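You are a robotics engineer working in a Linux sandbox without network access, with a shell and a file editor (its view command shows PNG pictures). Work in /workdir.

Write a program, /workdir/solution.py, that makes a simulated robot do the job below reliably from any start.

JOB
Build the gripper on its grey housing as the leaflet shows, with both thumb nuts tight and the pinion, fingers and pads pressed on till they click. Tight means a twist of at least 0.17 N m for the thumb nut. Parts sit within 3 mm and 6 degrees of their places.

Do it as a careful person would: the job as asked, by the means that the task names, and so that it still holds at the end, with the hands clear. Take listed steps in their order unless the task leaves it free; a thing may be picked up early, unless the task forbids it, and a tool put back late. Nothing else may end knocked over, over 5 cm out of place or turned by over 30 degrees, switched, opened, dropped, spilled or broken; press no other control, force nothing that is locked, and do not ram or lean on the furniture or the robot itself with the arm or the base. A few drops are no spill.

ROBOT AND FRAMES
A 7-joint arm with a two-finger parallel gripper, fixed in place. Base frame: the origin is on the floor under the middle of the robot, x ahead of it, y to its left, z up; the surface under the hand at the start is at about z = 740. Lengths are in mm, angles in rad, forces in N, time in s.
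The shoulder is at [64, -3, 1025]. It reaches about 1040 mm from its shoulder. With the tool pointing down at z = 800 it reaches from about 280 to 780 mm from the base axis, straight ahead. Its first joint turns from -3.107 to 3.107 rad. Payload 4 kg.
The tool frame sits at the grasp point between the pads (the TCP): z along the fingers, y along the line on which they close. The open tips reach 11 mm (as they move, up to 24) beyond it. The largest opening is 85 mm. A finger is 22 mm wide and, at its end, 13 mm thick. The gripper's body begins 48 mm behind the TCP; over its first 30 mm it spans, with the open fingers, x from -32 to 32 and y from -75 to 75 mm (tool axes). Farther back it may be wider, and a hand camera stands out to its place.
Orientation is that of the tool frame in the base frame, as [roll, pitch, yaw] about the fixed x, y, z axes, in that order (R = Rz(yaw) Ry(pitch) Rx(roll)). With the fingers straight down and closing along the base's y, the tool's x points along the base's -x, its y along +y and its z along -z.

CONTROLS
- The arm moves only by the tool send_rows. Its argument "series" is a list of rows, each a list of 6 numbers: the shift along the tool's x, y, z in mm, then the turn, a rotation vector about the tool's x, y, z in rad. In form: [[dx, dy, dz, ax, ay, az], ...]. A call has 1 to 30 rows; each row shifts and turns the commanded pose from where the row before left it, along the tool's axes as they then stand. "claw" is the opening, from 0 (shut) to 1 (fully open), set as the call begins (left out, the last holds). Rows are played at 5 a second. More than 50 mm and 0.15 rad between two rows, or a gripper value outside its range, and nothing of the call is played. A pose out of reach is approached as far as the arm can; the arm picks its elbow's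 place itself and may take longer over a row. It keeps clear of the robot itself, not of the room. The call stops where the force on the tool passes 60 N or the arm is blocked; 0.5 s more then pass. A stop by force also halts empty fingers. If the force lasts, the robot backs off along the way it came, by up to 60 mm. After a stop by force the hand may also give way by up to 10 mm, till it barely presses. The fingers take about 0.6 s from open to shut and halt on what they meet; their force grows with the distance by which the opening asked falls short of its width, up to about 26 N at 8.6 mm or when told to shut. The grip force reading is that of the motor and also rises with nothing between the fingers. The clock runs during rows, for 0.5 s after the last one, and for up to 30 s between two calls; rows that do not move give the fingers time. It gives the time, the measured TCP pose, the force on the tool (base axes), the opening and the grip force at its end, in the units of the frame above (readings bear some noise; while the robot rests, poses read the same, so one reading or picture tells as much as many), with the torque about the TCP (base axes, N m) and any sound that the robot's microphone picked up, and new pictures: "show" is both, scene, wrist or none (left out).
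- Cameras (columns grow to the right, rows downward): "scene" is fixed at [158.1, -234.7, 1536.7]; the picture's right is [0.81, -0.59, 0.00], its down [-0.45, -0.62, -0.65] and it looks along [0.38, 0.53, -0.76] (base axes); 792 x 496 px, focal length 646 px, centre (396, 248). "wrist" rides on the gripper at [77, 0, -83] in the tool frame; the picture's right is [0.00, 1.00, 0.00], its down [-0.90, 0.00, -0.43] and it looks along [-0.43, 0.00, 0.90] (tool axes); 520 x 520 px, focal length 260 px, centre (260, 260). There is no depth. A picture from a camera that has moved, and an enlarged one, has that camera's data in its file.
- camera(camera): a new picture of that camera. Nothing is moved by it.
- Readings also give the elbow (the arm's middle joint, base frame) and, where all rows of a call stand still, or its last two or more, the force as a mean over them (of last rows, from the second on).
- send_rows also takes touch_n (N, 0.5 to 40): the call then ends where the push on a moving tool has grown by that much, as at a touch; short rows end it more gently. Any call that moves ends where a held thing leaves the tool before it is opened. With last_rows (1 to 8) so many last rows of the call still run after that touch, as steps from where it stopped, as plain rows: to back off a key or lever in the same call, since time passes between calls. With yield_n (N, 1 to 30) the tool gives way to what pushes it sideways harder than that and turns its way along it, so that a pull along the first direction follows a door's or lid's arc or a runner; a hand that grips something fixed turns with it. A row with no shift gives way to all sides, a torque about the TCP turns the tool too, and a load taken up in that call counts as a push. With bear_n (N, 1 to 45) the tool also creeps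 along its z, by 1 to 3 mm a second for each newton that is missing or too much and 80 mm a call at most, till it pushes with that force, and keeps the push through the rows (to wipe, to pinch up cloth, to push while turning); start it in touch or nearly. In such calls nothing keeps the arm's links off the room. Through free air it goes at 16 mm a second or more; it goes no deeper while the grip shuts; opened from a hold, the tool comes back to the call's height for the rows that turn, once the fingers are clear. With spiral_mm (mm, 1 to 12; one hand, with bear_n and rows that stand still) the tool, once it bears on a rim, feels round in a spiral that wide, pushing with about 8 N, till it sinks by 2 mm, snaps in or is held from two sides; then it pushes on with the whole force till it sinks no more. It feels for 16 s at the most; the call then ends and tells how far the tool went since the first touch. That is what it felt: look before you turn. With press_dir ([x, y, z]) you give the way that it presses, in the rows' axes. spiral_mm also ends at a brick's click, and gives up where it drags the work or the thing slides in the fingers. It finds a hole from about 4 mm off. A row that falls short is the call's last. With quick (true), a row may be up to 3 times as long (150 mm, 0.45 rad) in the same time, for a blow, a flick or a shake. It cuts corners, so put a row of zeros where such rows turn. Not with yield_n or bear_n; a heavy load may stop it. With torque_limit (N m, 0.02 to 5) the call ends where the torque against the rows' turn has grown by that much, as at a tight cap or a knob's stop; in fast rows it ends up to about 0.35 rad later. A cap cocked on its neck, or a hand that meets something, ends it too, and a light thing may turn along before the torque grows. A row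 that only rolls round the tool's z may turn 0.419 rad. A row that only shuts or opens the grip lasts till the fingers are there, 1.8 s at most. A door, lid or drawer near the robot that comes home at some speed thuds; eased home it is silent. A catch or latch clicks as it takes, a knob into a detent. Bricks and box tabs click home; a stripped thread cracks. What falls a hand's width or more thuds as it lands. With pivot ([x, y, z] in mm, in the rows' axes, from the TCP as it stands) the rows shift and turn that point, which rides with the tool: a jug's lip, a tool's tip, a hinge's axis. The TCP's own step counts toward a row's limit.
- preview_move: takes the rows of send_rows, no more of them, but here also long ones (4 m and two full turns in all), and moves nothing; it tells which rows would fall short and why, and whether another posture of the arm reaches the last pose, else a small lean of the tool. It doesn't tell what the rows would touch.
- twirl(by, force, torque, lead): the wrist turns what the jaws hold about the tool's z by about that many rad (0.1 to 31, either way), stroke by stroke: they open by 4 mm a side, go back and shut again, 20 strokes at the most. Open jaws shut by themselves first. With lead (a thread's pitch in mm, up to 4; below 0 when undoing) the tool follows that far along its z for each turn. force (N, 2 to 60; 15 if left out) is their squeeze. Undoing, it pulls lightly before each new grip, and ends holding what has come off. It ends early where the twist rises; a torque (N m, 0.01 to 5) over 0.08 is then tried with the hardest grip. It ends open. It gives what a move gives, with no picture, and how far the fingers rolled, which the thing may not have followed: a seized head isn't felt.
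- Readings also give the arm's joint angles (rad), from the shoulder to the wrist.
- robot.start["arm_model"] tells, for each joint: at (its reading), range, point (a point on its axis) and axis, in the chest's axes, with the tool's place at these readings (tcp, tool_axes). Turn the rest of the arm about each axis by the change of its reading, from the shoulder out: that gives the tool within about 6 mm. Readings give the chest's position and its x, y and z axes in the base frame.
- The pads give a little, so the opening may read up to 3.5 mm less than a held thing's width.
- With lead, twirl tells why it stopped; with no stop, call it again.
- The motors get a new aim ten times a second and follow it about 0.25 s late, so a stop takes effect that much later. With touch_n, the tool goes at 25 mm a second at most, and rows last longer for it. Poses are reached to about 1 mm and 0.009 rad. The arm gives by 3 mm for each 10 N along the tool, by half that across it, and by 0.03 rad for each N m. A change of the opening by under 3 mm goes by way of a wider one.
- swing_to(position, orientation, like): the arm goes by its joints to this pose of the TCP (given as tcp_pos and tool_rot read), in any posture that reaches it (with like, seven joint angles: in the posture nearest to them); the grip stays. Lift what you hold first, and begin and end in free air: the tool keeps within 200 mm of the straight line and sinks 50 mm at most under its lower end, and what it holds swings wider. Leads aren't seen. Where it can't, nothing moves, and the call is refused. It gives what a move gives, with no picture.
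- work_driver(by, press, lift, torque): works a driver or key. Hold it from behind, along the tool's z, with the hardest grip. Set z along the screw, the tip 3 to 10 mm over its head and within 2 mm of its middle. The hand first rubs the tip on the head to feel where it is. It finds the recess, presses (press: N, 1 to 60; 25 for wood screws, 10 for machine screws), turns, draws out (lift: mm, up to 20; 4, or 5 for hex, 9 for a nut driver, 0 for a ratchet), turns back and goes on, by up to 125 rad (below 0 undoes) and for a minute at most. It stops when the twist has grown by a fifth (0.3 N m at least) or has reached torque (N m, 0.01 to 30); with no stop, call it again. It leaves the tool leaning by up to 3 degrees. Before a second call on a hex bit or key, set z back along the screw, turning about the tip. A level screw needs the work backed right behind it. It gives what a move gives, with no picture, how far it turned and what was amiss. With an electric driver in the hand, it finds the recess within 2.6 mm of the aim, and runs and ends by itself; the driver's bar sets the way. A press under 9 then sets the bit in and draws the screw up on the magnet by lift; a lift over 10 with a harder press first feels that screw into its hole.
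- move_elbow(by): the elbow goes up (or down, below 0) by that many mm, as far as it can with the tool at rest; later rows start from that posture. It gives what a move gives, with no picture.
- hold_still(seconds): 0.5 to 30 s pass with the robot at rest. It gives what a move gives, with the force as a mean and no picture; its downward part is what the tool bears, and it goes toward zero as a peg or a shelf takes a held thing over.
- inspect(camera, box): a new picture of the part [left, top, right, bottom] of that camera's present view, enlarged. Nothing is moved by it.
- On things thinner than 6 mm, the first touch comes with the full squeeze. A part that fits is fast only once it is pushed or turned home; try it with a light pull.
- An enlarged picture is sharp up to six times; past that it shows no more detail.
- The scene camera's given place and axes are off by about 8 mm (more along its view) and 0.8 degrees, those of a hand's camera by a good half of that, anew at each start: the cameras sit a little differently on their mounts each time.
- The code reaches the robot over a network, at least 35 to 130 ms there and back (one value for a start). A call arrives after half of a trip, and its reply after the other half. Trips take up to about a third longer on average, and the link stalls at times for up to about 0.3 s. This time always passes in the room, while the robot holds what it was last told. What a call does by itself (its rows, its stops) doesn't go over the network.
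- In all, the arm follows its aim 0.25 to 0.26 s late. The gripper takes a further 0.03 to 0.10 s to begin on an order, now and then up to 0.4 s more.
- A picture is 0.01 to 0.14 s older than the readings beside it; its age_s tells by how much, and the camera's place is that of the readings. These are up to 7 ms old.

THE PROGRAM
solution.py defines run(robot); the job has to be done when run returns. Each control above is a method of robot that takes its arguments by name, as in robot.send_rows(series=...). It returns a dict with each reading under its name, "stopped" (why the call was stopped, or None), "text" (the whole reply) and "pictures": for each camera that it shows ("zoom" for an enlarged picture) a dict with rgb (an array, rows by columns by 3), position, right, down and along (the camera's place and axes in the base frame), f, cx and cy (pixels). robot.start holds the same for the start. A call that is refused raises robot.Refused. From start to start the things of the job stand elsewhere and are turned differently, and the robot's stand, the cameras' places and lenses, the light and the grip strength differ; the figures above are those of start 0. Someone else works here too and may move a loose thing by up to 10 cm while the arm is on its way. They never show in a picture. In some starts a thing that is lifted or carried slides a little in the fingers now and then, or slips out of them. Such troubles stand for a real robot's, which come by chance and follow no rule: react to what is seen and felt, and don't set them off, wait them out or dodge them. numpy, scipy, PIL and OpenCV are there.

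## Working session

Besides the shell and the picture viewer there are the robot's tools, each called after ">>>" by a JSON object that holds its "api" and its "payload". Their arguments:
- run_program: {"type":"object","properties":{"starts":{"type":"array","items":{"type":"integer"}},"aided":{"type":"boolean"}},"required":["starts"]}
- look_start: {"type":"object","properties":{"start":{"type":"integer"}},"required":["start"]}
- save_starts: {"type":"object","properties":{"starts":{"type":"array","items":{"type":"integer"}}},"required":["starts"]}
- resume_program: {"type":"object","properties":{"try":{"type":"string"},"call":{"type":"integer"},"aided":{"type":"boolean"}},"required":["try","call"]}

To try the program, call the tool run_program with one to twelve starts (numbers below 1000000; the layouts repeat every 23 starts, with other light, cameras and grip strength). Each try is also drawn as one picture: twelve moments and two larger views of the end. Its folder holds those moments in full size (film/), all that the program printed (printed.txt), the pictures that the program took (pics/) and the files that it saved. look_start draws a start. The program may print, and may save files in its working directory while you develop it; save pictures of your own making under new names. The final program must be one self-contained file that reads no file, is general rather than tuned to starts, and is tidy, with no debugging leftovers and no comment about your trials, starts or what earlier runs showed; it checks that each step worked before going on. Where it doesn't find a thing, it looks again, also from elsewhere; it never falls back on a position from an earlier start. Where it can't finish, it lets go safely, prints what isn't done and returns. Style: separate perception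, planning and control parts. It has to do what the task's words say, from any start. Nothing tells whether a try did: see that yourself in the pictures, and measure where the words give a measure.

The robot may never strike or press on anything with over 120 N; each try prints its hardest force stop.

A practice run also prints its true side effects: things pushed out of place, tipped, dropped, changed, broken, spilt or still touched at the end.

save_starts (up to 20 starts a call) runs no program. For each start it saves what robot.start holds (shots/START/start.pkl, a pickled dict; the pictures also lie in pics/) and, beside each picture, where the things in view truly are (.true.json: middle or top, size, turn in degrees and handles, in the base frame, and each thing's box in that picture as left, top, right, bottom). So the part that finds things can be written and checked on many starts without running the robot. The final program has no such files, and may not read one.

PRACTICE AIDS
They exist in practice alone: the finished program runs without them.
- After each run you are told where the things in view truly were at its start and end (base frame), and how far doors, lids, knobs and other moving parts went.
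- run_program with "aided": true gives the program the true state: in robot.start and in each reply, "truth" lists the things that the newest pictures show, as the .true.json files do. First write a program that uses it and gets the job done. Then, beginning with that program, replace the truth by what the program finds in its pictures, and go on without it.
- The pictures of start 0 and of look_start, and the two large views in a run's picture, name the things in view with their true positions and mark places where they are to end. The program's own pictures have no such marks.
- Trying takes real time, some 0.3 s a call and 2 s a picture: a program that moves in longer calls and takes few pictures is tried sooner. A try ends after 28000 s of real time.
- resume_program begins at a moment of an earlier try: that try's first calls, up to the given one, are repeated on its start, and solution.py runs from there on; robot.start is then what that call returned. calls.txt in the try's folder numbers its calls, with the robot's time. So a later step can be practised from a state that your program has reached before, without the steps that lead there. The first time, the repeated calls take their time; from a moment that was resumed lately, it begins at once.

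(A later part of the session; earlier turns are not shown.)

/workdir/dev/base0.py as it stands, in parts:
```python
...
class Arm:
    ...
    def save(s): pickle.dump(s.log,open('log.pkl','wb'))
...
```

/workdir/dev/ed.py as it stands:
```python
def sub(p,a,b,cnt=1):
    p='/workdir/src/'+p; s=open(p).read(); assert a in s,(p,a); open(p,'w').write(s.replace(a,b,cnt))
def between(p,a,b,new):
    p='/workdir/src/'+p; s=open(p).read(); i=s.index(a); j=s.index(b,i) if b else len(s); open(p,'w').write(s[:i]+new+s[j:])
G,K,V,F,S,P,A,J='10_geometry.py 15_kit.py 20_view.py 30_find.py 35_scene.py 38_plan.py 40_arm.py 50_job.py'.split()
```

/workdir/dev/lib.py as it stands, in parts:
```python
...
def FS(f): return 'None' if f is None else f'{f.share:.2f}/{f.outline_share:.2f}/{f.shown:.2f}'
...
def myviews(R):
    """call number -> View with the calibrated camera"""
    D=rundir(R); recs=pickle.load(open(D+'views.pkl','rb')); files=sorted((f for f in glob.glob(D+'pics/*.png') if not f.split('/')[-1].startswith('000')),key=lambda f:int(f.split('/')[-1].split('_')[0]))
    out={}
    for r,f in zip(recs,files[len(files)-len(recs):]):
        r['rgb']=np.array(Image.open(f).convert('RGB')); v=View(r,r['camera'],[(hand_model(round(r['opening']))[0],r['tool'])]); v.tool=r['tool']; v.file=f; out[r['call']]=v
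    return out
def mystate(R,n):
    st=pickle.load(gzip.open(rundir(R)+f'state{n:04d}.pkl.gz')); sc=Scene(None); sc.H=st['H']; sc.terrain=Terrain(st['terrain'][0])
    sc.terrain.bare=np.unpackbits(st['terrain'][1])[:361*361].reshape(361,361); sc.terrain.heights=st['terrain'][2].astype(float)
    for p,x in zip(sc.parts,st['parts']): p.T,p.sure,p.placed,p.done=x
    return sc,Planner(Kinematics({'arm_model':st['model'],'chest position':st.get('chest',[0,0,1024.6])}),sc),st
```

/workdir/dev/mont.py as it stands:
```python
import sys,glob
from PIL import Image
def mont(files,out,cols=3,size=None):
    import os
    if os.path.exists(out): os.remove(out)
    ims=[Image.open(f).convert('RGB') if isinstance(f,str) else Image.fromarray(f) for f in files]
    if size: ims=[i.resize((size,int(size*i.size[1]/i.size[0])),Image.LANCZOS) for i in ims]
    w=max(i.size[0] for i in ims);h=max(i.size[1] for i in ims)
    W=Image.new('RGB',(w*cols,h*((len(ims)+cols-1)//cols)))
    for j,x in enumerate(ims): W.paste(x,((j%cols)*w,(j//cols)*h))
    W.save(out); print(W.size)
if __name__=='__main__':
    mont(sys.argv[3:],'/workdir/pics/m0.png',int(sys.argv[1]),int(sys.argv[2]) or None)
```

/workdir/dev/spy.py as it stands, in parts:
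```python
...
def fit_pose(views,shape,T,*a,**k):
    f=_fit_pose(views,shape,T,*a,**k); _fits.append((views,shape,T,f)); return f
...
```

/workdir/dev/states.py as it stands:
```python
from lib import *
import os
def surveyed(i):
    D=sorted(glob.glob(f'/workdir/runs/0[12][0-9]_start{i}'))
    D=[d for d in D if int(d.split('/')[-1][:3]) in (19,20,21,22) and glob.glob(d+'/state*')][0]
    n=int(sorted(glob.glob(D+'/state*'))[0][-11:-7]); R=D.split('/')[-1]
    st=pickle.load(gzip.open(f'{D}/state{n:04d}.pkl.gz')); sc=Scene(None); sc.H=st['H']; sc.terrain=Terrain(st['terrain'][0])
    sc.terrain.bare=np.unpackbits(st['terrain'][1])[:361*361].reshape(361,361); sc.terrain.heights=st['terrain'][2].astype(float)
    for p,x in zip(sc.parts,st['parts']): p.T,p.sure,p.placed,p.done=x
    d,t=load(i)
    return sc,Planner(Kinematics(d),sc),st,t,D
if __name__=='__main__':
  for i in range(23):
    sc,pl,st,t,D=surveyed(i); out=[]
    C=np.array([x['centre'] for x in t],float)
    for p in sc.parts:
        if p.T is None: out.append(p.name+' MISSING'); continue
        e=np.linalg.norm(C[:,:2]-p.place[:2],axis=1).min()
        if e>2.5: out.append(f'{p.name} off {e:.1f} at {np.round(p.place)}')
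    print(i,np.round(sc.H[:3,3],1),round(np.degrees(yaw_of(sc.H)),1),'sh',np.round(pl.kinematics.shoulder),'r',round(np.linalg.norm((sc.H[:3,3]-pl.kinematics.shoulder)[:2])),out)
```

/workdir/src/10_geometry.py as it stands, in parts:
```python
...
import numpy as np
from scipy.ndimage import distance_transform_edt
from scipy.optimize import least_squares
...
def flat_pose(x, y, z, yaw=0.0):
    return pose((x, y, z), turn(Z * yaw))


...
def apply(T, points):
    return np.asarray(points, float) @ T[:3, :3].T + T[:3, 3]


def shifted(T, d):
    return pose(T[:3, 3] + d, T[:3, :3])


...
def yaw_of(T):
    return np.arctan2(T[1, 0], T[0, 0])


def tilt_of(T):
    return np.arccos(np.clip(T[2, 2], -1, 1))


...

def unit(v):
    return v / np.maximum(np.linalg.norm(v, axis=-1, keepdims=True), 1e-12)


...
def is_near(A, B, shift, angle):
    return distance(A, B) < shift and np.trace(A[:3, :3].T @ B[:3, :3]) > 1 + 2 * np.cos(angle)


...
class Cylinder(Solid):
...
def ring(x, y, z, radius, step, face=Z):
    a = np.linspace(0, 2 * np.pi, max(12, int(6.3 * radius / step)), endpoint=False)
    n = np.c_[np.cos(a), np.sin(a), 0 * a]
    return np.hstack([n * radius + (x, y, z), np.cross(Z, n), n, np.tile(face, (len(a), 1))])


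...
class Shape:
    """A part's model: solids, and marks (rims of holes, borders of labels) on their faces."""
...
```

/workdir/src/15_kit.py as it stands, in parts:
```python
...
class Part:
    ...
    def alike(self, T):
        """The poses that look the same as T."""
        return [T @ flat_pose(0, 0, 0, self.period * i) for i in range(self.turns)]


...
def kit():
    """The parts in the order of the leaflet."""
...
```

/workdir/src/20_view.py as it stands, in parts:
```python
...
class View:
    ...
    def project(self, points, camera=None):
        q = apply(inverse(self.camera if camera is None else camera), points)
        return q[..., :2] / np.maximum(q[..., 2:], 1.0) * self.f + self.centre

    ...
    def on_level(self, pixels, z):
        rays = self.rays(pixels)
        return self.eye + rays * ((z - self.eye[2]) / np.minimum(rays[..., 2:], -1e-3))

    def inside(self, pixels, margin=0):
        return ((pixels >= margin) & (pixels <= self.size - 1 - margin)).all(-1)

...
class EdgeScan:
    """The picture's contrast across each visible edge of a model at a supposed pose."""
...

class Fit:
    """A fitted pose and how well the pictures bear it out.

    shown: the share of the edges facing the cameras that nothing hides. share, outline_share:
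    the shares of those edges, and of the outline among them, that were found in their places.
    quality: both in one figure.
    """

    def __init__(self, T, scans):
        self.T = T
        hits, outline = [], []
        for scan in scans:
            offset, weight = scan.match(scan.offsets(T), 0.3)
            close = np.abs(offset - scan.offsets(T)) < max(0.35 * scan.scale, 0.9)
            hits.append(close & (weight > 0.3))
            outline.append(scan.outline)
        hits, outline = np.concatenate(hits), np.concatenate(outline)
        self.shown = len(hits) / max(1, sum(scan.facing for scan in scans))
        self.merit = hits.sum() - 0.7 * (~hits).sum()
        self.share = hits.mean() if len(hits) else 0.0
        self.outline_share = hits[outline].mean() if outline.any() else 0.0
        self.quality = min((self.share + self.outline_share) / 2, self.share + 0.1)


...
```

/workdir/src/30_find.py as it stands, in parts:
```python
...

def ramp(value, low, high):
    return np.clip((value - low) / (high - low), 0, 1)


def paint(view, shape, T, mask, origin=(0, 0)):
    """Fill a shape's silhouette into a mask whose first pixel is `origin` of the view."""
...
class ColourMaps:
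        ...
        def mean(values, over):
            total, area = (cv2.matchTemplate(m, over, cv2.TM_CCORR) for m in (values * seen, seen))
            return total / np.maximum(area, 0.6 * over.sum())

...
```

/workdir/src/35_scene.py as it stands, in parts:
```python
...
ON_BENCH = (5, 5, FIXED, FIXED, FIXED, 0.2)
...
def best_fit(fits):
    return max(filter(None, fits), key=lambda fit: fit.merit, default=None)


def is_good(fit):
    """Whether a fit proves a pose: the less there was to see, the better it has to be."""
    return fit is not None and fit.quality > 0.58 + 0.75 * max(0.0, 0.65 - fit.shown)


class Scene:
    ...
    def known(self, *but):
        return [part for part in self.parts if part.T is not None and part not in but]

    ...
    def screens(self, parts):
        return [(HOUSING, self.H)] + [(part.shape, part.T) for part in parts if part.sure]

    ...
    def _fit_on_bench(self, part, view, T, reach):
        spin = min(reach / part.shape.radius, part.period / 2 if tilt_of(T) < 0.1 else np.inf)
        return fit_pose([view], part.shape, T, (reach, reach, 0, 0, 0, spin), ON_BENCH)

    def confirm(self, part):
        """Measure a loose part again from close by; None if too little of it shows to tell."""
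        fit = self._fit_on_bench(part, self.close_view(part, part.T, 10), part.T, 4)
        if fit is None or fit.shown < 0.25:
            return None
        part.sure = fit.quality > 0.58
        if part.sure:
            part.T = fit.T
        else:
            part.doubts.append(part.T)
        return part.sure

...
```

View /workdir/runs/023_start32/film.png

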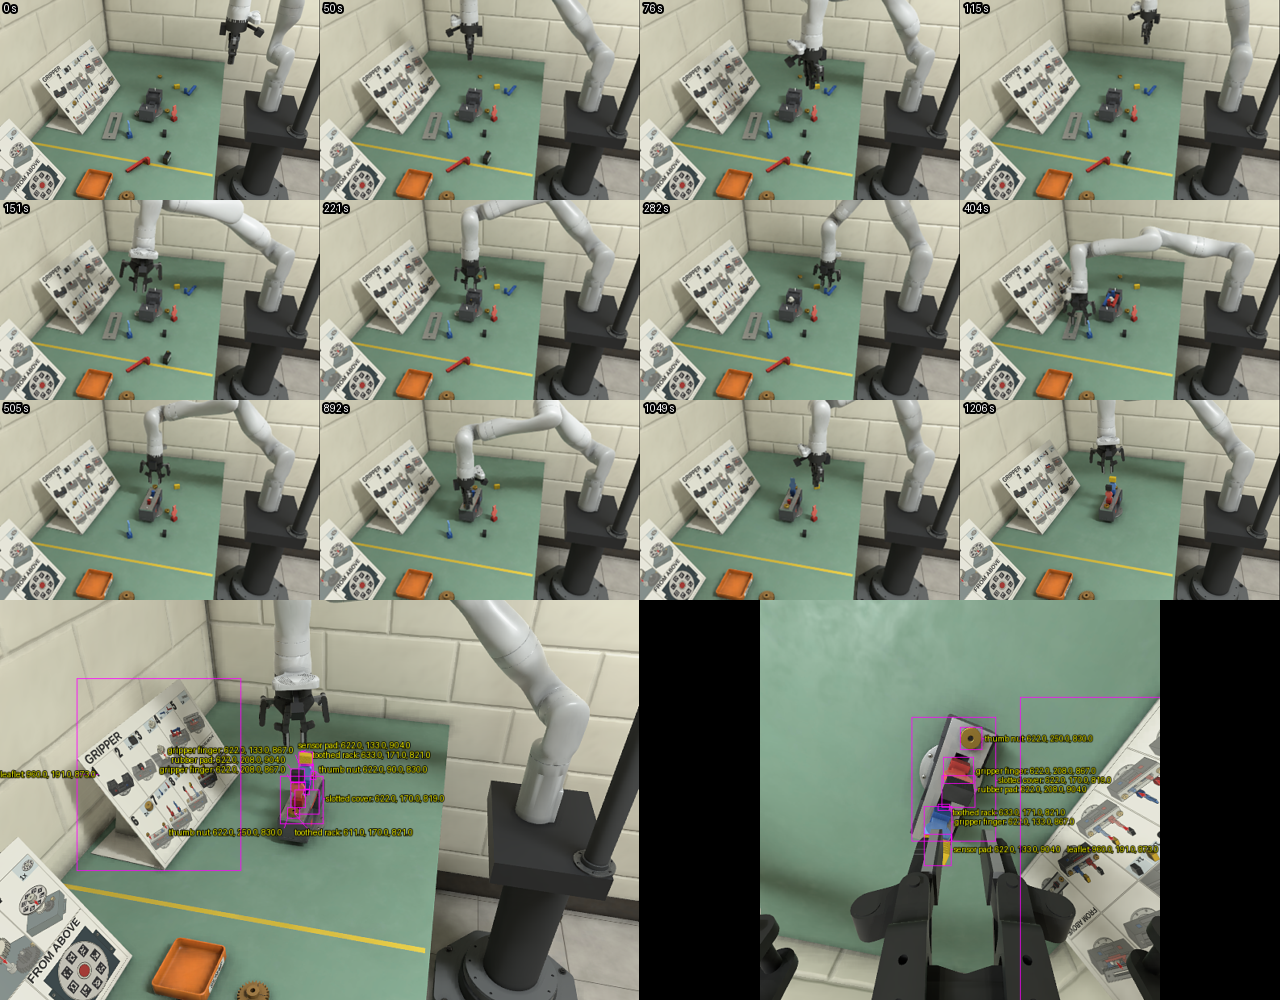

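```bash
cd /workdir && sed -n '/== servo (call 55/,/== servo (call 126/p' runs/023_start32/printed.txt | grep -v "^    #" | cut -c1-200 | head -60; echo; sed -n '/== thumb nut at the red end (call 253/,/call 266/p' runs/023_start45/printed.txt | cut -c1-200; grep -n -A32 "def tighten" dev/old/src_v1/50_job.py; ls runs/023_start24 | grep -v "^d0\|state"; grep -n twirl runs/023_start24/calls.txt | cut -c1-400
```

```text
== servo (call 55, t=83, cpu 17)
  tell servo 0.40/0.41/1.00 n=12 0.5s ([487.5, 456.2, 764.8], 166, 0) [-81, -84, -109, -86, -104, -109, -150, -7, -95, -113, -97, -88] d022_tell_servo
  tell servo 0.18/0.00/0.38 n=10 0.4s ([655.6, 110.6, 764.8], -81, 0) [-75, -50, -55, -46, -122, -56, -46, -41, -69, -61] d023_tell_servo
  looked 2.8s unsure: ['servo']
  tell servo 0.22/0.00/0.79 n=12 0.7s ([643.6, 74.6, 760.3], -41, 90) [-93, -82, -124, -100, -198, -71, -124, -101, -113, -114, -122, -74] d024_tell_servo
  looked 3.3s unsure: ['servo']
  tell servo 0.35/0.31/0.98 n=12 0.6s ([481.4, 463.3, 750.3], 168, 90) [-70, -41, -63, -92, -26, -40, -202, -62, -130, -89, -117, -47] d025_tell_servo
  tell servo 0.15/0.26/0.74 n=8 0.3s ([277.7, 205.3, 760.3], -176, 90) [-175, -175, -187, -152, -108, -101, -186, -184] d026_tell_servo
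  looked 3.5s unsure: ['servo']
  tell servo 0.27/0.39/1.00 n=8 0.3s ([483.6, 468.2, 764.8], 65, 0) [-87, -95, -96, -139, -74, -133, -157, -96] d027_tell_servo
  tell servo 0.30/0.34/1.00 n=4 0.2s ([468.9, 473.8, 750.3], 71, 90) [-53, -46, -82, -75] d028_tell_servo
  looked 2.8s unsure: ['servo']
  tell servo 0.21/0.12/0.98 n=2 0.1s ([631.9, 63.3, 759.3], 155, 154) [-40, -77] d029_tell_servo
  tell servo 0.13/0.19/0.62 n=2 0.1s ([670.7, 100.6, 759.3], 108, 154) [-56, -112] d030_tell_servo
  looked 2.3s unsure: ['servo']
  tell servo 0.21/0.05/0.74 n=12 0.6s ([624.5, 75.3, 760.3], -63, 90) [-68, -109, -118, -131, -122, -97, -66, -106, -109, -119, -103, -151] d031_tell_servo
  looked 2.9s unsure: ['servo']
  tell servo 0.39/0.49/0.81 n=12 0.5s ([487.7, 472.3, 750.3], 168, 90) [-54, -8, -57, -45, -8, -77, -59, -13, -64, -35, -33, -152] d032_tell_servo
  looked 2.4s unsure: ['servo']
  tell servo 0.44/0.23/0.69 n=12 0.5s ([476.1, 464.5, 750.3], -101, 90) [-24, -21, -116, -95, -11, 2, 9, -19, -101, -96, 4, -98] d033_tell_servo
  looked 2.7s unsure: ['servo']
  tell servo 0.23/0.15/0.83 n=10 0.5s ([630.0, 70.9, 760.3], 76, 90) [-148, -205, -173, -115, -100, -106, -140, -183, -125, -67] d034_tell_servo
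  looked 3.2s unsure: ['servo']
  looked 2.2s unsure: ['servo']
  tell servo 0.28/0.67/0.60 n=12 0.7s ([626.5, 75.2, 750.3], -123, 90) [-127, -118, -122, -176, -30, -99, -115, -131, -58, -166, -149, -156] d035_tell_servo
  looked 3.1s unsure: ['servo']
  tell servo 0.44/0.53/0.83 n=12 0.4s ([478.7, 467.7, 750.3], -101, 90) [9, 8, -38, -56, -43, -35, -9, -49, -68, -106, -83, -105] d036_tell_servo
  looked 2.8s unsure: ['servo']
  tell servo 0.30/0.28/1.00 n=10 0.5s ([498.2, 462.3, 764.8], 78, 0) [-58, -71, -59, -110, -93, -92, -96, -126, -138, -78] d037_tell_servo
  tell servo 0.28/0.31/0.92 n=2 0.1s ([478.9, 469.0, 750.3], -109, 90) [-53, -102] d038_tell_servo
  looked 3.4s unsure: ['servo']
  tell servo 0.25/0.11/0.50 n=12 0.6s ([658.1, 101.0, 759.3], 117, 154) [-63, -76, -52, -27, -94, -80, -49, -80, -62, -64, -88, -124] d039_tell_servo
  looked 4.0s unsure: ['servo']
  tell servo 0.23/0.43/0.63 n=8 0.5s ([626.3, 63.7, 759.3], 4, 154) [-119, -70, -113, -37, -50, -98, -79, -75] d040_tell_servo
  looked 3.1s unsure: ['servo']
  tell servo 0.88/0.92/0.81 n=12 0.4s ([480.6, 468.6, 764.8], -102, 0) [-46, -37, 140, 62, 84, 90, 21, 12, 56, 47, -40, 100] d041_tell_servo
  looked 2.8s unsure: []
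  looked 0.1s unsure: []
  confirm servo 0.93/0.98/0.75 ([-0.12, 0.05, -0.0], [0.0, 0.0, 0.015]) d042_confirm_servo
  fitting servo 0.0s (19.8, 34, 39, 0.02, [0.0, 0.0, 0.0])
  confirm servo 0.95/0.99/1.00 ([-0.21, -0.15, -0.0], [0.0, 0.0, -0.004]) d043_confirm_servo
  inhand servo [('0.86/0.87/0.86', [0.0, 0.02, 0.14], [-0.001, 0.0, 0.0]), ('0.91/0.94/0.87', [-0.64, -0.12, 1.38], [-0.0, 0.022, -0.001])] d044_hand_servo
  insert True ([-0.11, 0.25, -0.04], [0.0, -0.003, -0.001]) []
== servo (call 126, t=208, cpu 65)

== thumb nut at the red end (call 253, t=650, cpu 26)
    #254 swing  t=656 p=[416.1, -429.9, 883.6] F=[-0.1, 0.5, -0.1] M=0.0 o=37.7 j3=0.03 j7=0.02
  looked 0.1s unsure: []
  confirm thumb nut at the red end 0.81/0.83/1.00 ([0.04, -0.09, -0.0], [0.0, -0.0, 0.002]) d047_confirm_thumb_nut_a
  fitting thumb nut at the red end 0.0s (24.6, 39, 22, 0.0, [0.0, 0.0, 0.0])
    #257 send_1 claw=0.454 t=657 p=[416.2, -429.9, 883.7] F=[-0.24, -0.03, -0.21] M=-0.01 o=38.5 j3=0.03 j7=0.02
    #258 swing  t=658 p=[426.0, -438.8, 873.2] F=[-0.1, 0.2, 0.6] M=0.0 o=38.5 j3=0.02 j7=0.04
    #259 send_3 touch_n=8 t=662 p=[426.5, -439.3, 790.4] F=[0.7, 0.4, -0.9] M=0.02 o=38.5 j3=0.02 j7=0.04
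  confirm thumb nut at the red end 0.00/0.00/1.00 ([0.0, 0.0, 0.0], [0.0, 0.0, 0.0]) d048_confirm_thumb_nut_a
    #261 swing  t=663 p=[425.7, -439.8, 788.4] F=[0.0, -0.4, -0.1] M=0.0 o=38.5 j3=0.02 j7=0.04
    #262 send_6 touch_n=5 t=665 p=[426.6, -438.9, 766.8] F=[0.7, 0.3, 0.6] M=0.0 o=38.5 j3=0.02 j7=0.04
    #263 send_1 claw=0 t=666 p=[425.7, -439.6, 767.0] F=[-0.1, 0.18, -0.07] M=0.0 o=0.0 j3=0.02 j7=0.05
    #264 send_1 claw=0.454 t=668 p=[426.6, -439.2, 766.9] F=[0.48, -0.1, 0.4] M=0.01 o=38.9 j3=0.02 j7=0.04
    #265 send_1  t=668 p=[426.1, -440.3, 789.0] F=[-0.3, -0.2, 0.0] M=-0.01 o=38.9 j3=0.03 j7=0.05
Trouble: the fingers did not close as planned on the thumb nut at the red end.
    #266 send_3  t=670 p=[425.9, -439.7, 870.5] F=[-0.4, -0.4, -0.3] M=0.0 o=38.9 j3=0.03 j7=0.05
== thumb nut at the red end (call 266, t=670, cpu 26)
281:    def tighten(self, nut):
282-        """Run a started nut down its thread till the twist has twice risen well past the mark."""
283-        arm, seat, tool = self.arm, self.planner.seat(nut), self.planner.twirling(nut)
284-        arm.grip(nut.grips[0].width + 12)
285-        self.travel(shifted(tool, 15 * Z))
286-        arm.swing(shifted(tool, 15 * Z))
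287-        arm.glide([tool], touch_n=6)
288-        left, rises = 2 * np.pi * max(0.0, (nut.T - seat)[2, 3]) / THREAD_PITCH, 0
289-        for _ in range(10):
290-            by = 1.5 if rises else np.clip(left + 6, 6, 31)
291-            rolled, stopped = arm.twirl(by, TIGHTENING_TORQUE)
292-            left, rises = left - rolled, rises + ("twist" in (stopped or ""))
293-            if rises == 2:
294-                break
295-        nut.T = seat
296-        arm.glide([shifted(arm.aim, 25 * Z)])
297-        if rises < 2:
298-            nut.placed = self.examine(nut)
299-            raise Trouble(f"the {nut.name} did not get tight")
300-
301-    def true_up(self, part):
302-        """Measure a placed part, and bring it back if the gears have run off; whether it's seen."""
303-        for _ in range(3):
304-            if not self.examine(part):
305-                return False
306-            motion = self.scene.run_off(part)
307-            plan = motion is not None and self.planner.fitting(part, part.T)
308-            if not plan:
309-                break
310-            self.take(part, plan[0])
311-            self.arm.follow([inverse(motion) @ self.arm.aim], 5, rate=0.1, rest=2, touch_n=12)
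312-            self.release()
313-        return True
calls.txt
film
film.png
pics
printed.txt
solution.py
views.pkl
235:235 536.3 s twirl
236:236 606.8 s twirl
237:237 640.5 s twirl
238:238 656.2 s twirl
239:239 664.5 s twirl
240:240 682.4 s twirl
275:275 810.8 s twirl
276:276 881.6 s twirl
277:277 907.9 s twirl
278:278 923.7 s twirl
279:279 959.4 s twirl
```

```bash
cd /workdir && python3 dev/mont.py 4 400 runs/023_start32/d022* runs/023_start32/d025* runs/023_start32/d027* runs/023_start32/d032* runs/023_start32/d033* runs/023_start32/d036* runs/023_start32/d037* runs/023_start32/d041*; sed -n '1,/== servo (call 55/p' runs/023_start32/printed.txt | grep -v "^    #" | cut -c1-160
```

```text
(1600, 800)
  housing 3.2s ([621.95, 170.09, 740.38], [0.0, -0.0, -1.57]) ([-3.49, -2.42, 2.09], [0.008, 0.007, -0.007]) [0.68, 0.66, 0.57, 0.66, 0.71, 0.79, 0.62]
  tell cover 0.90/0.81/0.94 n=3 0.2s ([767.4, 316.3, 744.3], 99, 0) [370, 370, 370] d001_tell_cover
  tell blue rack 0.71/0.83/1.00 n=2 0.2s ([460.8, -60.8, 757.4], -105, 0) [291, -285] d002_tell_blue_rack
  tell red rack 0.68/0.68/0.66 n=4 0.4s ([580.8, 524.4, 757.4], 55, 0) [163, 165, -165, -161] d003_tell_red_rack
  tell blue finger 0.67/0.71/0.99 n=2 0.1s ([670.4, 367.2, 783.4], 33, 0) [150, 164] d004_tell_blue_finger
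  tell red finger 0.72/0.86/1.00 n=1 0.1s ([500.0, 210.9, 783.4], 145, 0) [192] d005_tell_red_finger
  tell servo 0.45/0.49/1.00 n=2 0.1s ([488.2, 456.5, 764.8], 169, 0) [-91, 20] d006_tell_servo
  tell servo 0.13/0.10/1.00 n=2 0.1s ([520.8, 321.0, 764.8], -36, 0) [-145, -137] d007_tell_servo
  tell sensor pad 0.95/0.95/1.00 n=1 0.0s ([535.9, -65.8, 752.3], 117, 0) [191] d008_tell_sensor_pad
  tell rubber pad 0.75/0.92/1.00 n=1 0.0s ([521.5, 325.3, 752.3], 9, 0) [115] d009_tell_rubber_pad
  tell pinion 0.98/1.00/0.74 n=1 0.1s ([681.0, 211.7, 749.4], 5, 0) [225] d010_tell_pinion
  tell thumb nut at the blue end 0.67/0.58/1.00 n=1 0.0s ([653.9, -156.3, 747.4], 4, 0) [57] d011_tell_thumb_nut_a
  tell thumb nut at the red end 0.82/0.90/1.00 n=1 0.0s ([543.9, 158.6, 747.4], 0, 0) [86] d012_tell_thumb_nut_a
  looked 5.2s unsure: ['servo']
  tell servo 0.19/0.33/1.00 n=4 0.2s ([628.6, 56.8, 764.8], 180, 0) [-135, -129, -117, -126] d013_tell_servo
  looked 0.7s unsure: ['servo']
  tell servo 0.31/0.33/1.00 n=2 0.1s ([498.4, 464.2, 764.8], -105, 0) [-54, -75] d014_tell_servo
  tell servo 0.11/0.20/1.00 n=2 0.1s ([278.4, 195.2, 764.8], -90, 0) [-189, -186] d015_tell_servo
  looked 0.7s unsure: ['servo']
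  tell servo 0.23/0.31/1.00 n=2 0.1s ([497.8, 461.1, 764.8], -113, 0) [-94, -106] d016_tell_servo
  tell servo 0.14/0.17/0.50 n=2 0.1s ([657.6, 111.6, 764.8], -97, 0) [-65, -92] d017_tell_servo
  looked 0.7s unsure: ['servo']
  looked 0.4s unsure: ['servo']
  tell servo 0.12/0.14/0.88 n=2 0.1s ([623.1, 69.2, 764.8], -25, 0) [-141, -137] d018_tell_servo
  looked 0.5s unsure: ['servo']
  tell servo 0.31/0.27/0.72 n=2 0.1s ([490.1, 462.7, 764.8], -152, 0) [-33, -74] d019_tell_servo
  looked 0.5s unsure: ['servo']
  tell servo 0.34/0.56/0.86 n=2 0.2s ([491.8, 475.9, 764.8], -14, 0) [-33, -35] d020_tell_servo
  looked 0.6s unsure: ['servo']
  looked 0.4s unsure: ['servo']
  fitting pinion 0.4s (16.1, 30, 22, 2.29, [0.0, 0.0, 0.0])
  fitting thumb nut at the red end 0.3s (24.6, 39, 22, 0.01, [0.0, 0.0, 0.0])
== servo (call 55, t=83, cpu 17)
```

View /workdir/pics/m0.png

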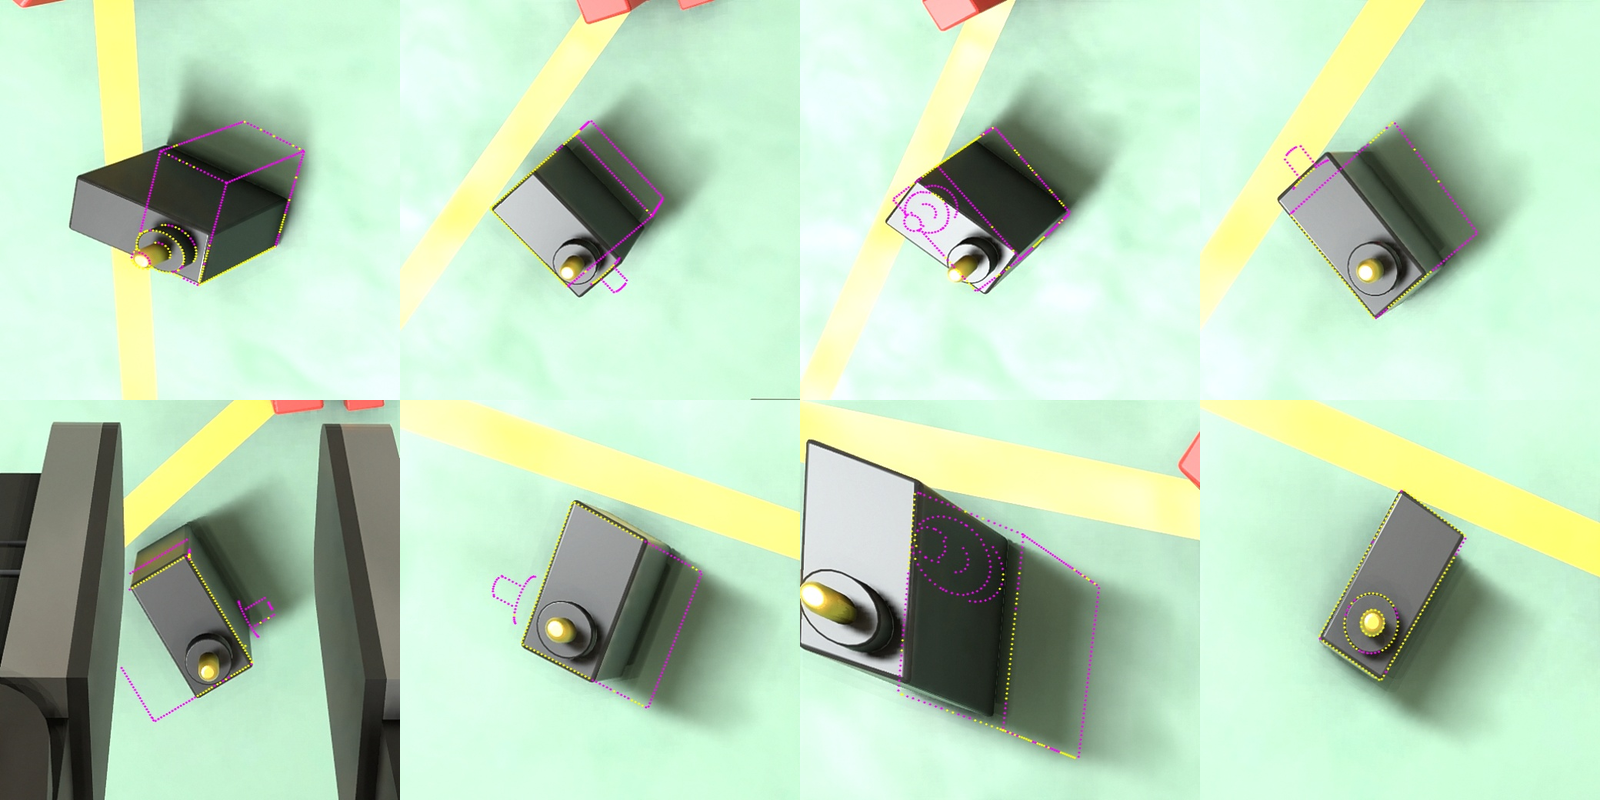

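```bash
cd /workdir/dev && python3 - <<'E'
from ed import *
sub(S,"part.sure = fit.quality > 0.58","part.sure = bool(fit.quality > 0.58)")
sub(V,'''class Fit:
''','''class EdgeMap:
    """A view's edges, sorted by direction and widened, to try very many rough poses quickly."""

    BINS, CELL, REACH = 12, 1.5, 22.0

    def __init__(self, view, place):
        self.view = view
        self.shrink = np.linalg.norm(place - view.eye) / view.f / self.CELL
        self.slack = int(self.REACH / self.CELL)
        slopes = np.stack([cv2.Sobel(view.tone, -1, k, 1 - k, scale=0.125) for k in (1, 0)], -1)
        tensor = np.einsum("...ci,...cj->...ij", slopes, slopes)
        turn2 = tensor[..., 0, 0] - tensor[..., 1, 1] + 2j * tensor[..., 0, 1]
        strength = np.maximum(np.sqrt(np.abs(turn2)) - 1, 0)
        wide = cv2.getStructuringElement(cv2.MORPH_ELLIPSE, (2 * int(0.7 / self.shrink) + 1,) * 2)
        layers = []
        for angle in np.arange(self.BINS) * 2 * np.pi / self.BINS:
            layer = strength / (strength + 3) * ramp(np.cos(np.angle(turn2) - angle), 0.55, 0.9)
            layer = cv2.resize(cv2.dilate(layer.astype(np.float32), wide), None, fx=self.shrink,
                               fy=self.shrink, interpolation=cv2.INTER_AREA)
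            layers.append(np.pad(cv2.GaussianBlur(layer, (0, 0), 0.6), self.slack + 1))
        self.windows = sliding_window_view(np.array(layers), (2 * self.slack + 1,) * 2, (1, 2))

    def match(self, shape, T):
        """The best evidence for the shape's edges after a level shift from T, and the pose there."""
        scan, middle = EdgeScan(self.view, shape, T, 0), apply(T, shape.middle)
        if not len(scan.points):
            return 0.0, T
        bins = np.rint(np.arctan2(*scan.normal.T[::-1]) / np.pi * self.BINS).astype(int) % self.BINS
        columns, rows = np.rint((scan.pixels + 0.5) * self.shrink + 0.5).astype(int).T
        score = (self.windows[bins, rows, columns] - 0.22).sum(0)
        shift = np.array(np.unravel_index(score.argmax(), score.shape))[::-1] - self.slack
        place = self.view.on_level(self.view.project(middle) + shift / self.shrink, middle[2])
        return float(score.max()), shifted(T, place - middle)


class Fit:
''')
sub(G,"from scipy.ndimage","from numpy.lib.stride_tricks import sliding_window_view\nfrom scipy.ndimage")
sub(F,'''def ramp(value, low, high):
    return np.clip((value - low) / (high - low), 0, 1)


''','')
sub(G,'''def unit(v):''','''def ramp(value, low, high):
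    return np.clip((value - low) / (high - low), 0, 1)


def unit(v):''')
E
cat > te.py <<'E'
from lib import *
R='023_start32'; vs=myviews(R); sc,pl,st=mystate(R,55); part=sc.parts[0]
Tt=flat_pose(480.6,468.6,sc.bench,np.radians(-102)); c=apply(Tt,part.shape.middle)
ims=[]
for n,v in vs.items():
    if n>126 or v.f<400: continue
    px=v.project(c)
    if not v.inside(px,90): continue
    t0=time.time(); m=EdgeMap(v,c); t1=time.time()
    res=[]
    for i,rest in enumerate(part.rests):
        for yaw in np.arange(0,2*np.pi,0.2):
            s,T=m.match(part.shape,flat_pose(c[0]+11,c[1]-9,sc.bench,yaw)@rest); res.append((s,i,T))
    res.sort(key=lambda t:-t[0]); t2=time.time()
    fits=[sc._fit_on_bench(part,v,T,3) for s,i,T in res[:6]]; f=best_fit(fits)
    print(n,round(v.f),f'{t1-t0:.2f} {t2-t1:.2f}',[(round(s),i,round(np.degrees(yaw_of(T)))) for s,i,T in res[:6]],FS(f),np.round(apply(f.T,part.shape.middle)-c,1),round(np.degrees(yaw_of(f.T))))
E
python3 te.py
```

```text
25 1570 0.13 0.75 [(151, 0, -96), (125, 0, -108), (116, 0, 80), (106, 1, -108), (94, 4, 80), (91, 4, -108)] 0.63/0.80/1.00 [-0.5 -0.4 -0. ] -102
37 1570 0.10 0.74 [(172, 0, -96), (160, 0, -108), (121, 0, 80), (107, 4, -96), (106, 0, -85), (101, 1, 80)] 0.82/0.99/1.00 [ 0.3 -0.5 -0. ] -102
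41 1570 0.10 0.74 [(148, 0, -108), (144, 0, -96), (102, 0, 80), (98, 0, -119), (88, 1, 80), (87, 4, -108)] 0.80/0.94/1.00 [-0.3 -0.1 -0. ] -101
50 1570 0.10 0.67 [(102, 0, -96), (91, 0, -108), (68, 0, 160), (64, 0, -119), (64, 5, -100), (62, 1, 80)] 0.80/0.69/0.75 [-0.   0.3  0. ] -101
53 1570 0.10 0.73 [(130, 0, -96), (125, 0, -108), (101, 4, 80), (100, 1, -108), (97, 1, -96), (93, 0, -85)] 0.95/0.99/0.91 [-0.3  0.1 -0. ] -102
58 1570 0.10 0.75 [(152, 0, -96), (128, 0, -108), (114, 0, 80), (101, 1, -108), (93, 4, 80), (93, 4, -108)] 0.61/0.81/1.00 [-1.  -0.1 -0. ] -101
65 1570 0.10 0.74 [(168, 0, -96), (159, 0, -108), (116, 0, 80), (108, 0, -85), (104, 4, -96), (103, 1, 80)] 0.84/0.99/1.00 [-0.4 -0.1 -0. ] -102
69 1570 0.10 0.75 [(150, 0, -108), (145, 0, -96), (100, 0, -119), (100, 0, 80), (87, 4, -108), (87, 1, 80)] 0.82/0.96/1.00 [-0.8  0.1 -0. ] -101
70 1570 0.10 0.74 [(148, 0, -108), (143, 0, -96), (100, 0, 80), (97, 0, -119), (87, 4, -108), (85, 1, 80)] 0.82/0.96/1.00 [-0.8  0.1 -0. ] -101
80 1570 0.10 0.67 [(102, 0, -96), (91, 0, -108), (66, 0, 160), (64, 5, -100), (63, 1, 80), (63, 0, -119)] 0.80/0.72/0.75 [-0.1 -0.1  0. ] -101
83 1570 0.10 0.74 [(133, 0, -96), (127, 0, -108), (102, 0, -85), (100, 4, 80), (96, 1, -108), (95, 1, -96)] 0.94/0.98/0.89 [ 0.5 -0.2 -0. ] -102
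94 1570 0.12 0.68 [(106, 0, -96), (95, 0, -108), (68, 0, 172), (65, 1, 80), (61, 0, -85), (61, 4, -96)] 0.86/0.94/0.77 [ 0.6  0.2 -0. ] -101
97 1570 0.10 0.75 [(134, 0, -108), (127, 0, -96), (97, 1, 80), (89, 0, -119), (88, 4, -96), (83, 0, 80)] 0.82/0.76/0.90 [ 0.1 -0.2 -0. ] -101
98 1350 0.10 0.75 [(130, 0, -108), (123, 0, -96), (93, 1, 80), (83, 4, -96), (82, 0, -119), (79, 0, 80)] 0.77/0.76/0.89 [ 0.  -0.2 -0. ] -101
107 1570 0.10 0.64 [(93, 0, -96), (84, 0, -108), (80, 5, -100), (65, 1, 80), (64, 5, 84), (63, 4, -96)] 0.93/0.98/0.81 [-0.2  0.  -0. ] -101
110 1570 0.11 0.71 [(115, 0, -96), (107, 0, -108), (80, 0, -119), (73, 1, -96), (70, 4, 80), (67, 0, -85)] 0.93/0.98/0.75 [0.1 0.1 0. ] -101
114 1144 0.12 0.74 [(103, 0, -108), (103, 0, -96), (91, 1, 80), (81, 0, 80), (78, 4, -96), (68, 4, -108)] 0.95/0.99/1.00 [-0.   0.3 -0. ] -102
```

```bash
cd /workdir/dev && cat > te2.py <<'E'
from states import *
from multiprocessing import Pool
def one(i):
    sc,pl,st,t,D=surveyed(i); vs=myviews(D.split('/')[-1]); out=[]; rng=np.random.default_rng(i); N=0; tt=0
    last=int(sorted(glob.glob(D+'/state*'))[0][-11:-7])
    for part in sc.parts:
        if part.T is None: continue
        c=part.place
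        cand=[v for n,v in vs.items() if n<=last and v.f>400 and v.inside(v.project(apply(part.T,part.shape.corners)),3).all() and np.linalg.norm(v.project(c)-260)<110 and n>20]
        for v in cand[:1]:
            v.screens+=sc.screens(sc.known(part)); t0=time.time()
            m=EdgeMap(v,c); p=c+rng.uniform(-13,13,3); res=[]
            for k,rest in enumerate(part.rests):
                per=2*np.pi if k else part.period
                for yaw in np.linspace(0,per,int(per*part.shape.radius/5)+1,endpoint=False):
                    res.append(m.match(part.shape,flat_pose(p[0],p[1],sc.bench,yaw+.05)@rest))
            res.sort(key=lambda t:-t[0])
            f=best_fit([sc._fit_on_bench(part,v,T,3) for s,T in res[:6]]); N+=1; tt=max(tt,time.time()-t0)
            ok=any(is_near(T,part.T,2.5,.1 if part.turns<3 else 1) for T in part.alike(f.T))
            if not ok or not is_good(f): out.append(f'{part.name[:12]} ok={ok} {FS(f)} tilt {np.degrees(tilt_of(f.T)):.0f} d={np.linalg.norm(apply(f.T,part.shape.middle)-c):.1f} true {FS(sc._fit_on_bench(part,v,part.T,1))}')
    return i,N,round(tt,1),out
if __name__=='__main__':
    print([(p.name[:8],len(p.rests)) for p in kit()])
    with Pool(4) as p:
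        for r in p.imap(one,range(23)): print(*r,flush=True)
E
nproc; OMP_NUM_THREADS=1 python3 te2.py
```

```text
2
[('servo', 6), ('pinion', 5), ('blue rac', 6), ('red rack', 6), ('cover', 3), ('thumb nu', 2), ('thumb nu', 2), ('blue fin', 4), ('red fing', 4), ('sensor p', 4), ('rubber p', 4)]
0 10 16.2 []
1 0 0 []
2 9 17.3 []
3 9 13.6 []
4 10 17.2 []
5 9 14.1 ['thumb nut at ok=True 0.55/0.51/1.00 tilt 0 d=1.4 true 0.60/0.48/1.00', 'rubber pad ok=False 0.61/0.63/1.00 tilt 90 d=4.0 true 0.66/0.88/1.00']
6 10 17.0 ['thumb nut at ok=True 0.58/0.49/1.00 tilt 0 d=0.6 true 0.61/0.60/1.00']
7 10 17.6 ['thumb nut at ok=True 0.57/0.47/1.00 tilt 0 d=0.6 true 0.62/0.59/1.00']
8 8 13.8 ['thumb nut at ok=True 0.64/0.41/1.00 tilt 0 d=1.2 true 0.62/0.37/1.00']
9 9 13.7 ['pinion ok=False 0.28/0.19/1.00 tilt 125 d=7.6 true 0.96/1.00/0.74']
10 10 16.8 ['rubber pad ok=False 0.54/0.38/1.00 tilt 90 d=7.5 true 0.68/0.75/1.00']
11 10 15.6 []
12 8 13.2 []
13 10 16.8 []
14 9 15.2 []
15 9 16.8 []
16 9 13.3 ['rubber pad ok=False 0.74/0.56/0.58 tilt 90 d=2.2 true 0.62/0.49/0.64']
17 10 13.4 ['thumb nut at ok=False 0.44/0.62/1.00 tilt 90 d=5.6 true 0.64/0.57/1.00']
18 10 13.4 ['servo ok=False 0.92/0.25/0.27 tilt 0 d=22.2 true 0.30/0.86/0.83', 'thumb nut at ok=True 0.67/0.47/1.00 tilt 0 d=0.0 true 0.74/0.57/1.00']
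19 10 17.3 ['thumb nut at ok=True 0.50/0.22/1.00 tilt 0 d=0.6 true 0.53/0.21/1.00', 'thumb nut at ok=True 0.64/0.42/1.00 tilt 0 d=2.2 true 0.63/0.40/1.00']
20 9 14.0 ['rubber pad ok=False 0.56/0.40/1.00 tilt 90 d=7.7 true 0.73/0.83/1.00']
21 9 14.9 []
22 11 8.9 []
```

```bash
cd /workdir && grep -H "tell thumb" runs/02[123]*/printed.txt | sed 's/runs.//; s/printed.txt://' | awk '{for(i=1;i<=NF;i++) if($i ~ /^[01]\.[0-9]+\//) q=$i; print q, $1 $NF ".jpg"}' | sort | head -16 > /tmp/l.txt; cut -d' ' -f1 /tmp/l.txt | xargs; python3 dev/mont.py 8 200 $(awk '{print "runs/"$2}' /tmp/l.txt)
```

```text
0.62/0.51/1.00 0.64/0.64/1.00 0.67/0.58/1.00 0.74/0.58/1.00 0.77/0.62/1.00 0.78/0.67/1.00 0.82/0.69/1.00 0.82/0.90/1.00 0.83/0.95/0.98 0.85/0.73/0.98
(1600, 400)
```

View /workdir/pics/m0.png

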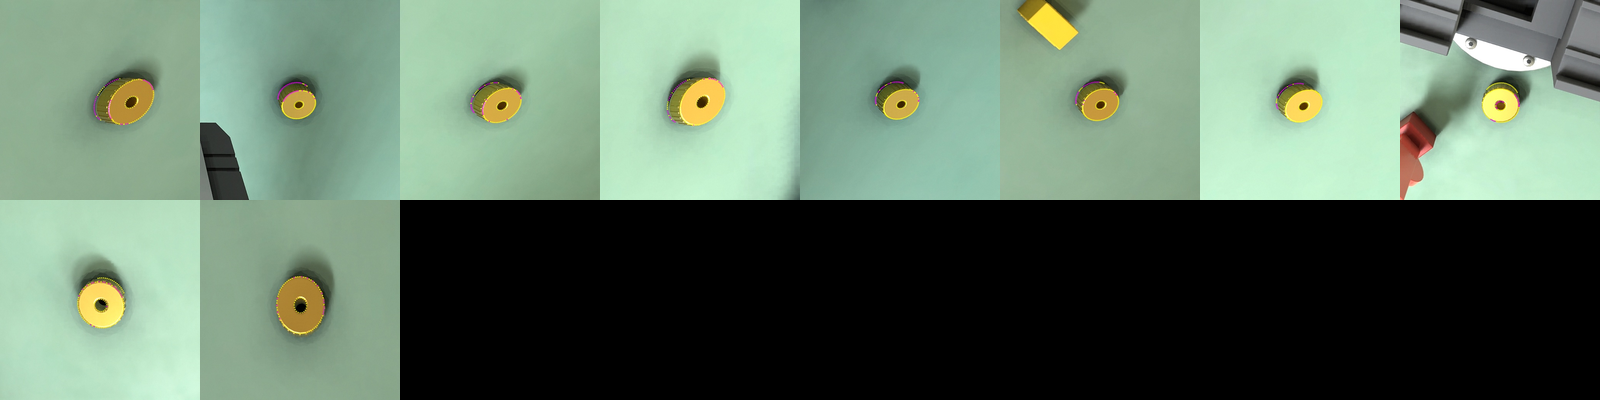

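```bash
cd /workdir/dev && cat > tn2.py <<'E'
from states import *
ims=[]
for i in (8,19,6,18,5,17):
    sc,pl,st,t,D=surveyed(i); vs=myviews(D.split('/')[-1])
    for part in sc.parts[5:7]:
        if part.T is None: continue
        c=part.place
        cand=[v for n,v in vs.items() if v.f>1000 and v.inside(v.project(apply(part.T,part.shape.corners)),3).all() and n>20]
        if not cand: continue
        v=min(cand,key=lambda v:-unit(c-v.eye)[2]); f=sc._fit_on_bench(part,v,part.T,1)
        if -unit(c-v.eye)[2]>.9: continue
        x,y=np.rint(v.project(c)).astype(int); k=3; r=66
        im=cv2.resize(np.pad(v.rgb,((r,r),(r,r),(0,0)))[y:y+2*r,x:x+2*r],None,fx=k,fy=k,interpolation=cv2.INTER_CUBIC); im=np.clip(im*1.4,0,255).astype(np.uint8)
        e=EdgeScan(v,part.shape,f.T,1); o,w=e.match(np.zeros(len(e.points)),.3)
        for p,a,b in zip(e.pixels,o,w): cv2.circle(im,tuple(np.rint((p-(x-r,y-r)+.5)*k-.5).astype(int).tolist()),1,(0,255,255) if b>0.3 and abs(a)<max(.9,.35*e.scale) else (255,0,255),-1)
        ims.append(im)
ims=ims[:8]; ims+=[ims[0]*0]*(8-len(ims))
Image.fromarray(np.vstack([np.hstack(ims[:4]),np.hstack(ims[4:])])).save('../pics/m0.png')
E
python3 tn2.py
```

```text
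(no output)
```

View /workdir/pics/m0.png

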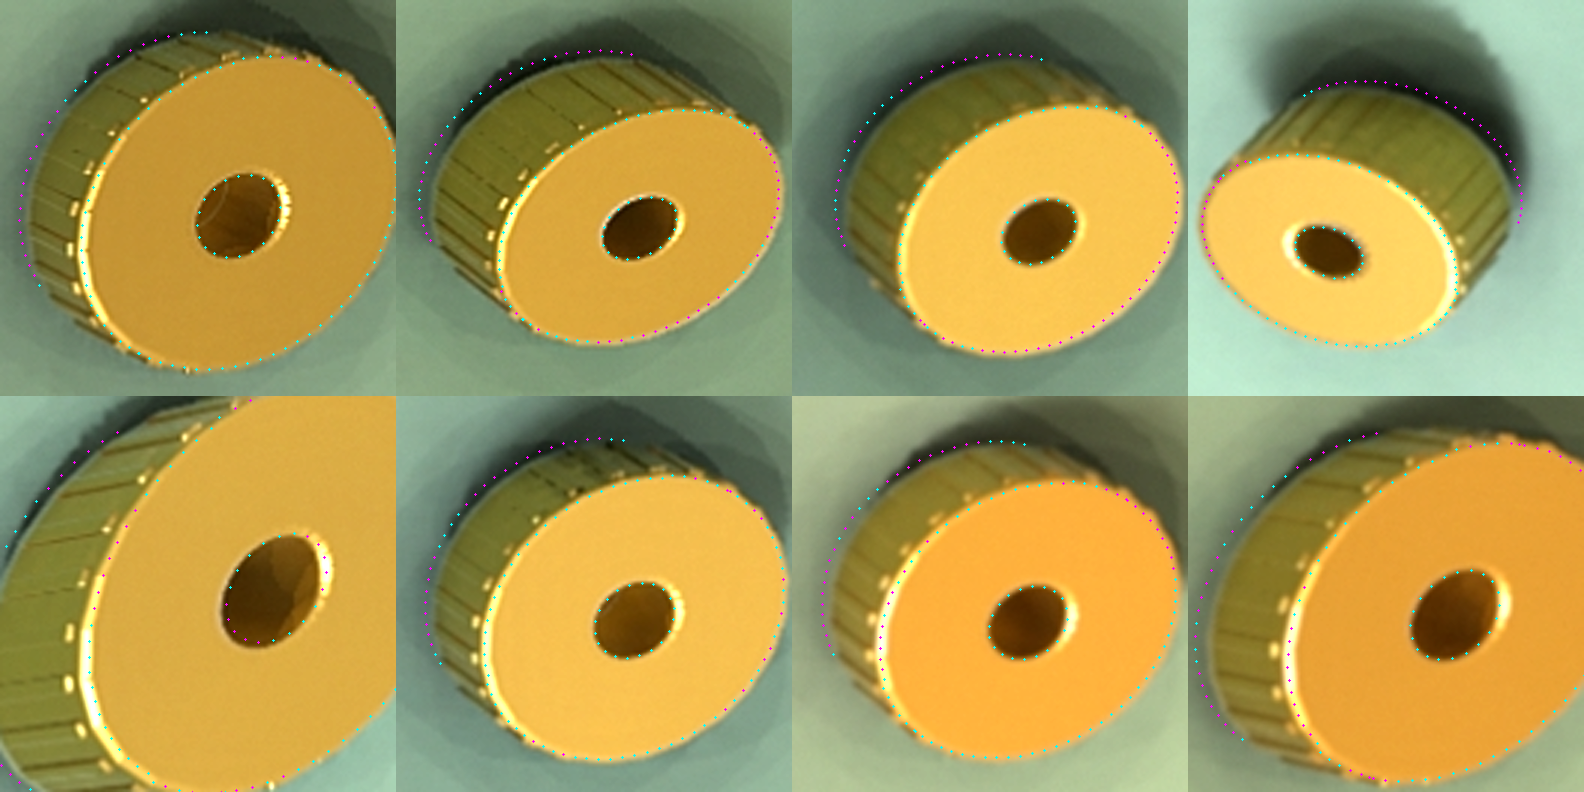

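```bash
cd /workdir/dev && cat > tn3.py <<'E'
from states import *
data=[]
for i in (0,4,8,19,6,18,5,17,7,10,11,13,14,21):
    sc,pl,st,t,D=surveyed(i); vs=myviews(D.split('/')[-1])
    for part in sc.parts[5:7]:
        if part.T is None: continue
        c=part.place
        for v in [v for n,v in vs.items() if v.f>1000 and v.inside(v.project(apply(part.T,part.shape.corners)),3).all() and n>20][:2]: data.append((v,part.T))
print(len(data))
def ev(r,z0,top,bev,hole):
    sh=Shape([Cylinder(0,0,r,z0,top,bev),Cylinder(0,0,8,0,z0)],[ring(0,0,z,hole,1.0) for z in (0,top)],1.0)
    q=np.array([[f.share,f.outline_share,f.quality] for f in (fit_pose([v],sh,T,(1,1,0,0,0,0),ON_BENCH) for v,T in data)])
    print((r,z0,top,bev,hole),q.mean(0).round(3),np.sort(q[:,2])[:4].round(2),flush=True)
for z0 in (2.4,3.4,4,4.6): ev(12.35,z0,14,.5,3.25)
for r in (12.2,12.5): ev(r,4,14,.5,3.25)
for b in (0,.25,.8): ev(12.35,4,14,b,3.25)
for h in (3.1,3.4): ev(12.35,4,14,.5,h)
E
python3 tn3.py
```

```text
40
(12.35, 2.4, 14, 0.5, 3.25) [0.732 0.625 0.678] [0.36 0.37 0.5  0.51]
(12.35, 3.4, 14, 0.5, 3.25) [0.816 0.834 0.825] [0.68 0.69 0.71 0.72]
(12.35, 4, 14, 0.5, 3.25) [0.821 0.801 0.809] [0.57 0.58 0.6  0.61]
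(12.35, 4.6, 14, 0.5, 3.25) [0.751 0.669 0.709] [0.43 0.44 0.52 0.53]
(12.2, 4, 14, 0.5, 3.25) [0.651 0.528 0.589] [0.41 0.41 0.45 0.46]
(12.5, 4, 14, 0.5, 3.25) [0.895 0.884 0.889] [0.67 0.72 0.72 0.72]
(12.35, 4, 14, 0, 3.25) [0.881 0.859 0.868] [0.69 0.69 0.71 0.74]
(12.35, 4, 14, 0.25, 3.25) [0.842 0.823 0.83 ] [0.64 0.67 0.68 0.68]
(12.35, 4, 14, 0.8, 3.25) [0.749 0.694 0.721] [0.49 0.53 0.53 0.55]
(12.35, 4, 14, 0.5, 3.1) [0.805 0.799 0.8  ] [0.59 0.6  0.61 0.61]
(12.35, 4, 14, 0.5, 3.4) [0.806 0.801 0.803] [0.55 0.57 0.59 0.61]
```

```bash
cd /workdir/dev && sed -i '/^for z0 in/,$d' tn3.py && cat >> tn3.py <<'E'
for a in ((12.5,3.5,14,.5,3.25),(12.5,3.7,14,.2,3.25),(12.6,3.7,14,.5,3.25),(12.4,3.6,14,0,3.25),(12.5,3.7,14,0,3.25),(12.6,3.9,14,.3,3.25),(12.5,3.5,13.8,.2,3.25),(12.5,3.7,14.2,.2,3.25)): ev(*a)
E
python3 tn3.py
```

```text
40
(12.5, 3.5, 14, 0.5, 3.25) [0.86  0.813 0.836] [0.55 0.66 0.67 0.67]
(12.5, 3.7, 14, 0.2, 3.25) [0.876 0.835 0.856] [0.5  0.59 0.65 0.73]
(12.6, 3.7, 14, 0.5, 3.25) [0.853 0.817 0.835] [0.46 0.56 0.64 0.67]
(12.4, 3.6, 14, 0, 3.25) [0.871 0.83  0.849] [0.63 0.69 0.69 0.7 ]
(12.5, 3.7, 14, 0, 3.25) [0.867 0.824 0.845] [0.59 0.61 0.61 0.69]
(12.6, 3.9, 14, 0.3, 3.25) [0.865 0.837 0.851] [0.48 0.48 0.59 0.7 ]
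(12.5, 3.5, 13.8, 0.2, 3.25) [0.877 0.839 0.858] [0.53 0.64 0.67 0.72]
(12.5, 3.7, 14.2, 0.2, 3.25) [0.85  0.793 0.821] [0.6  0.61 0.62 0.65]
```

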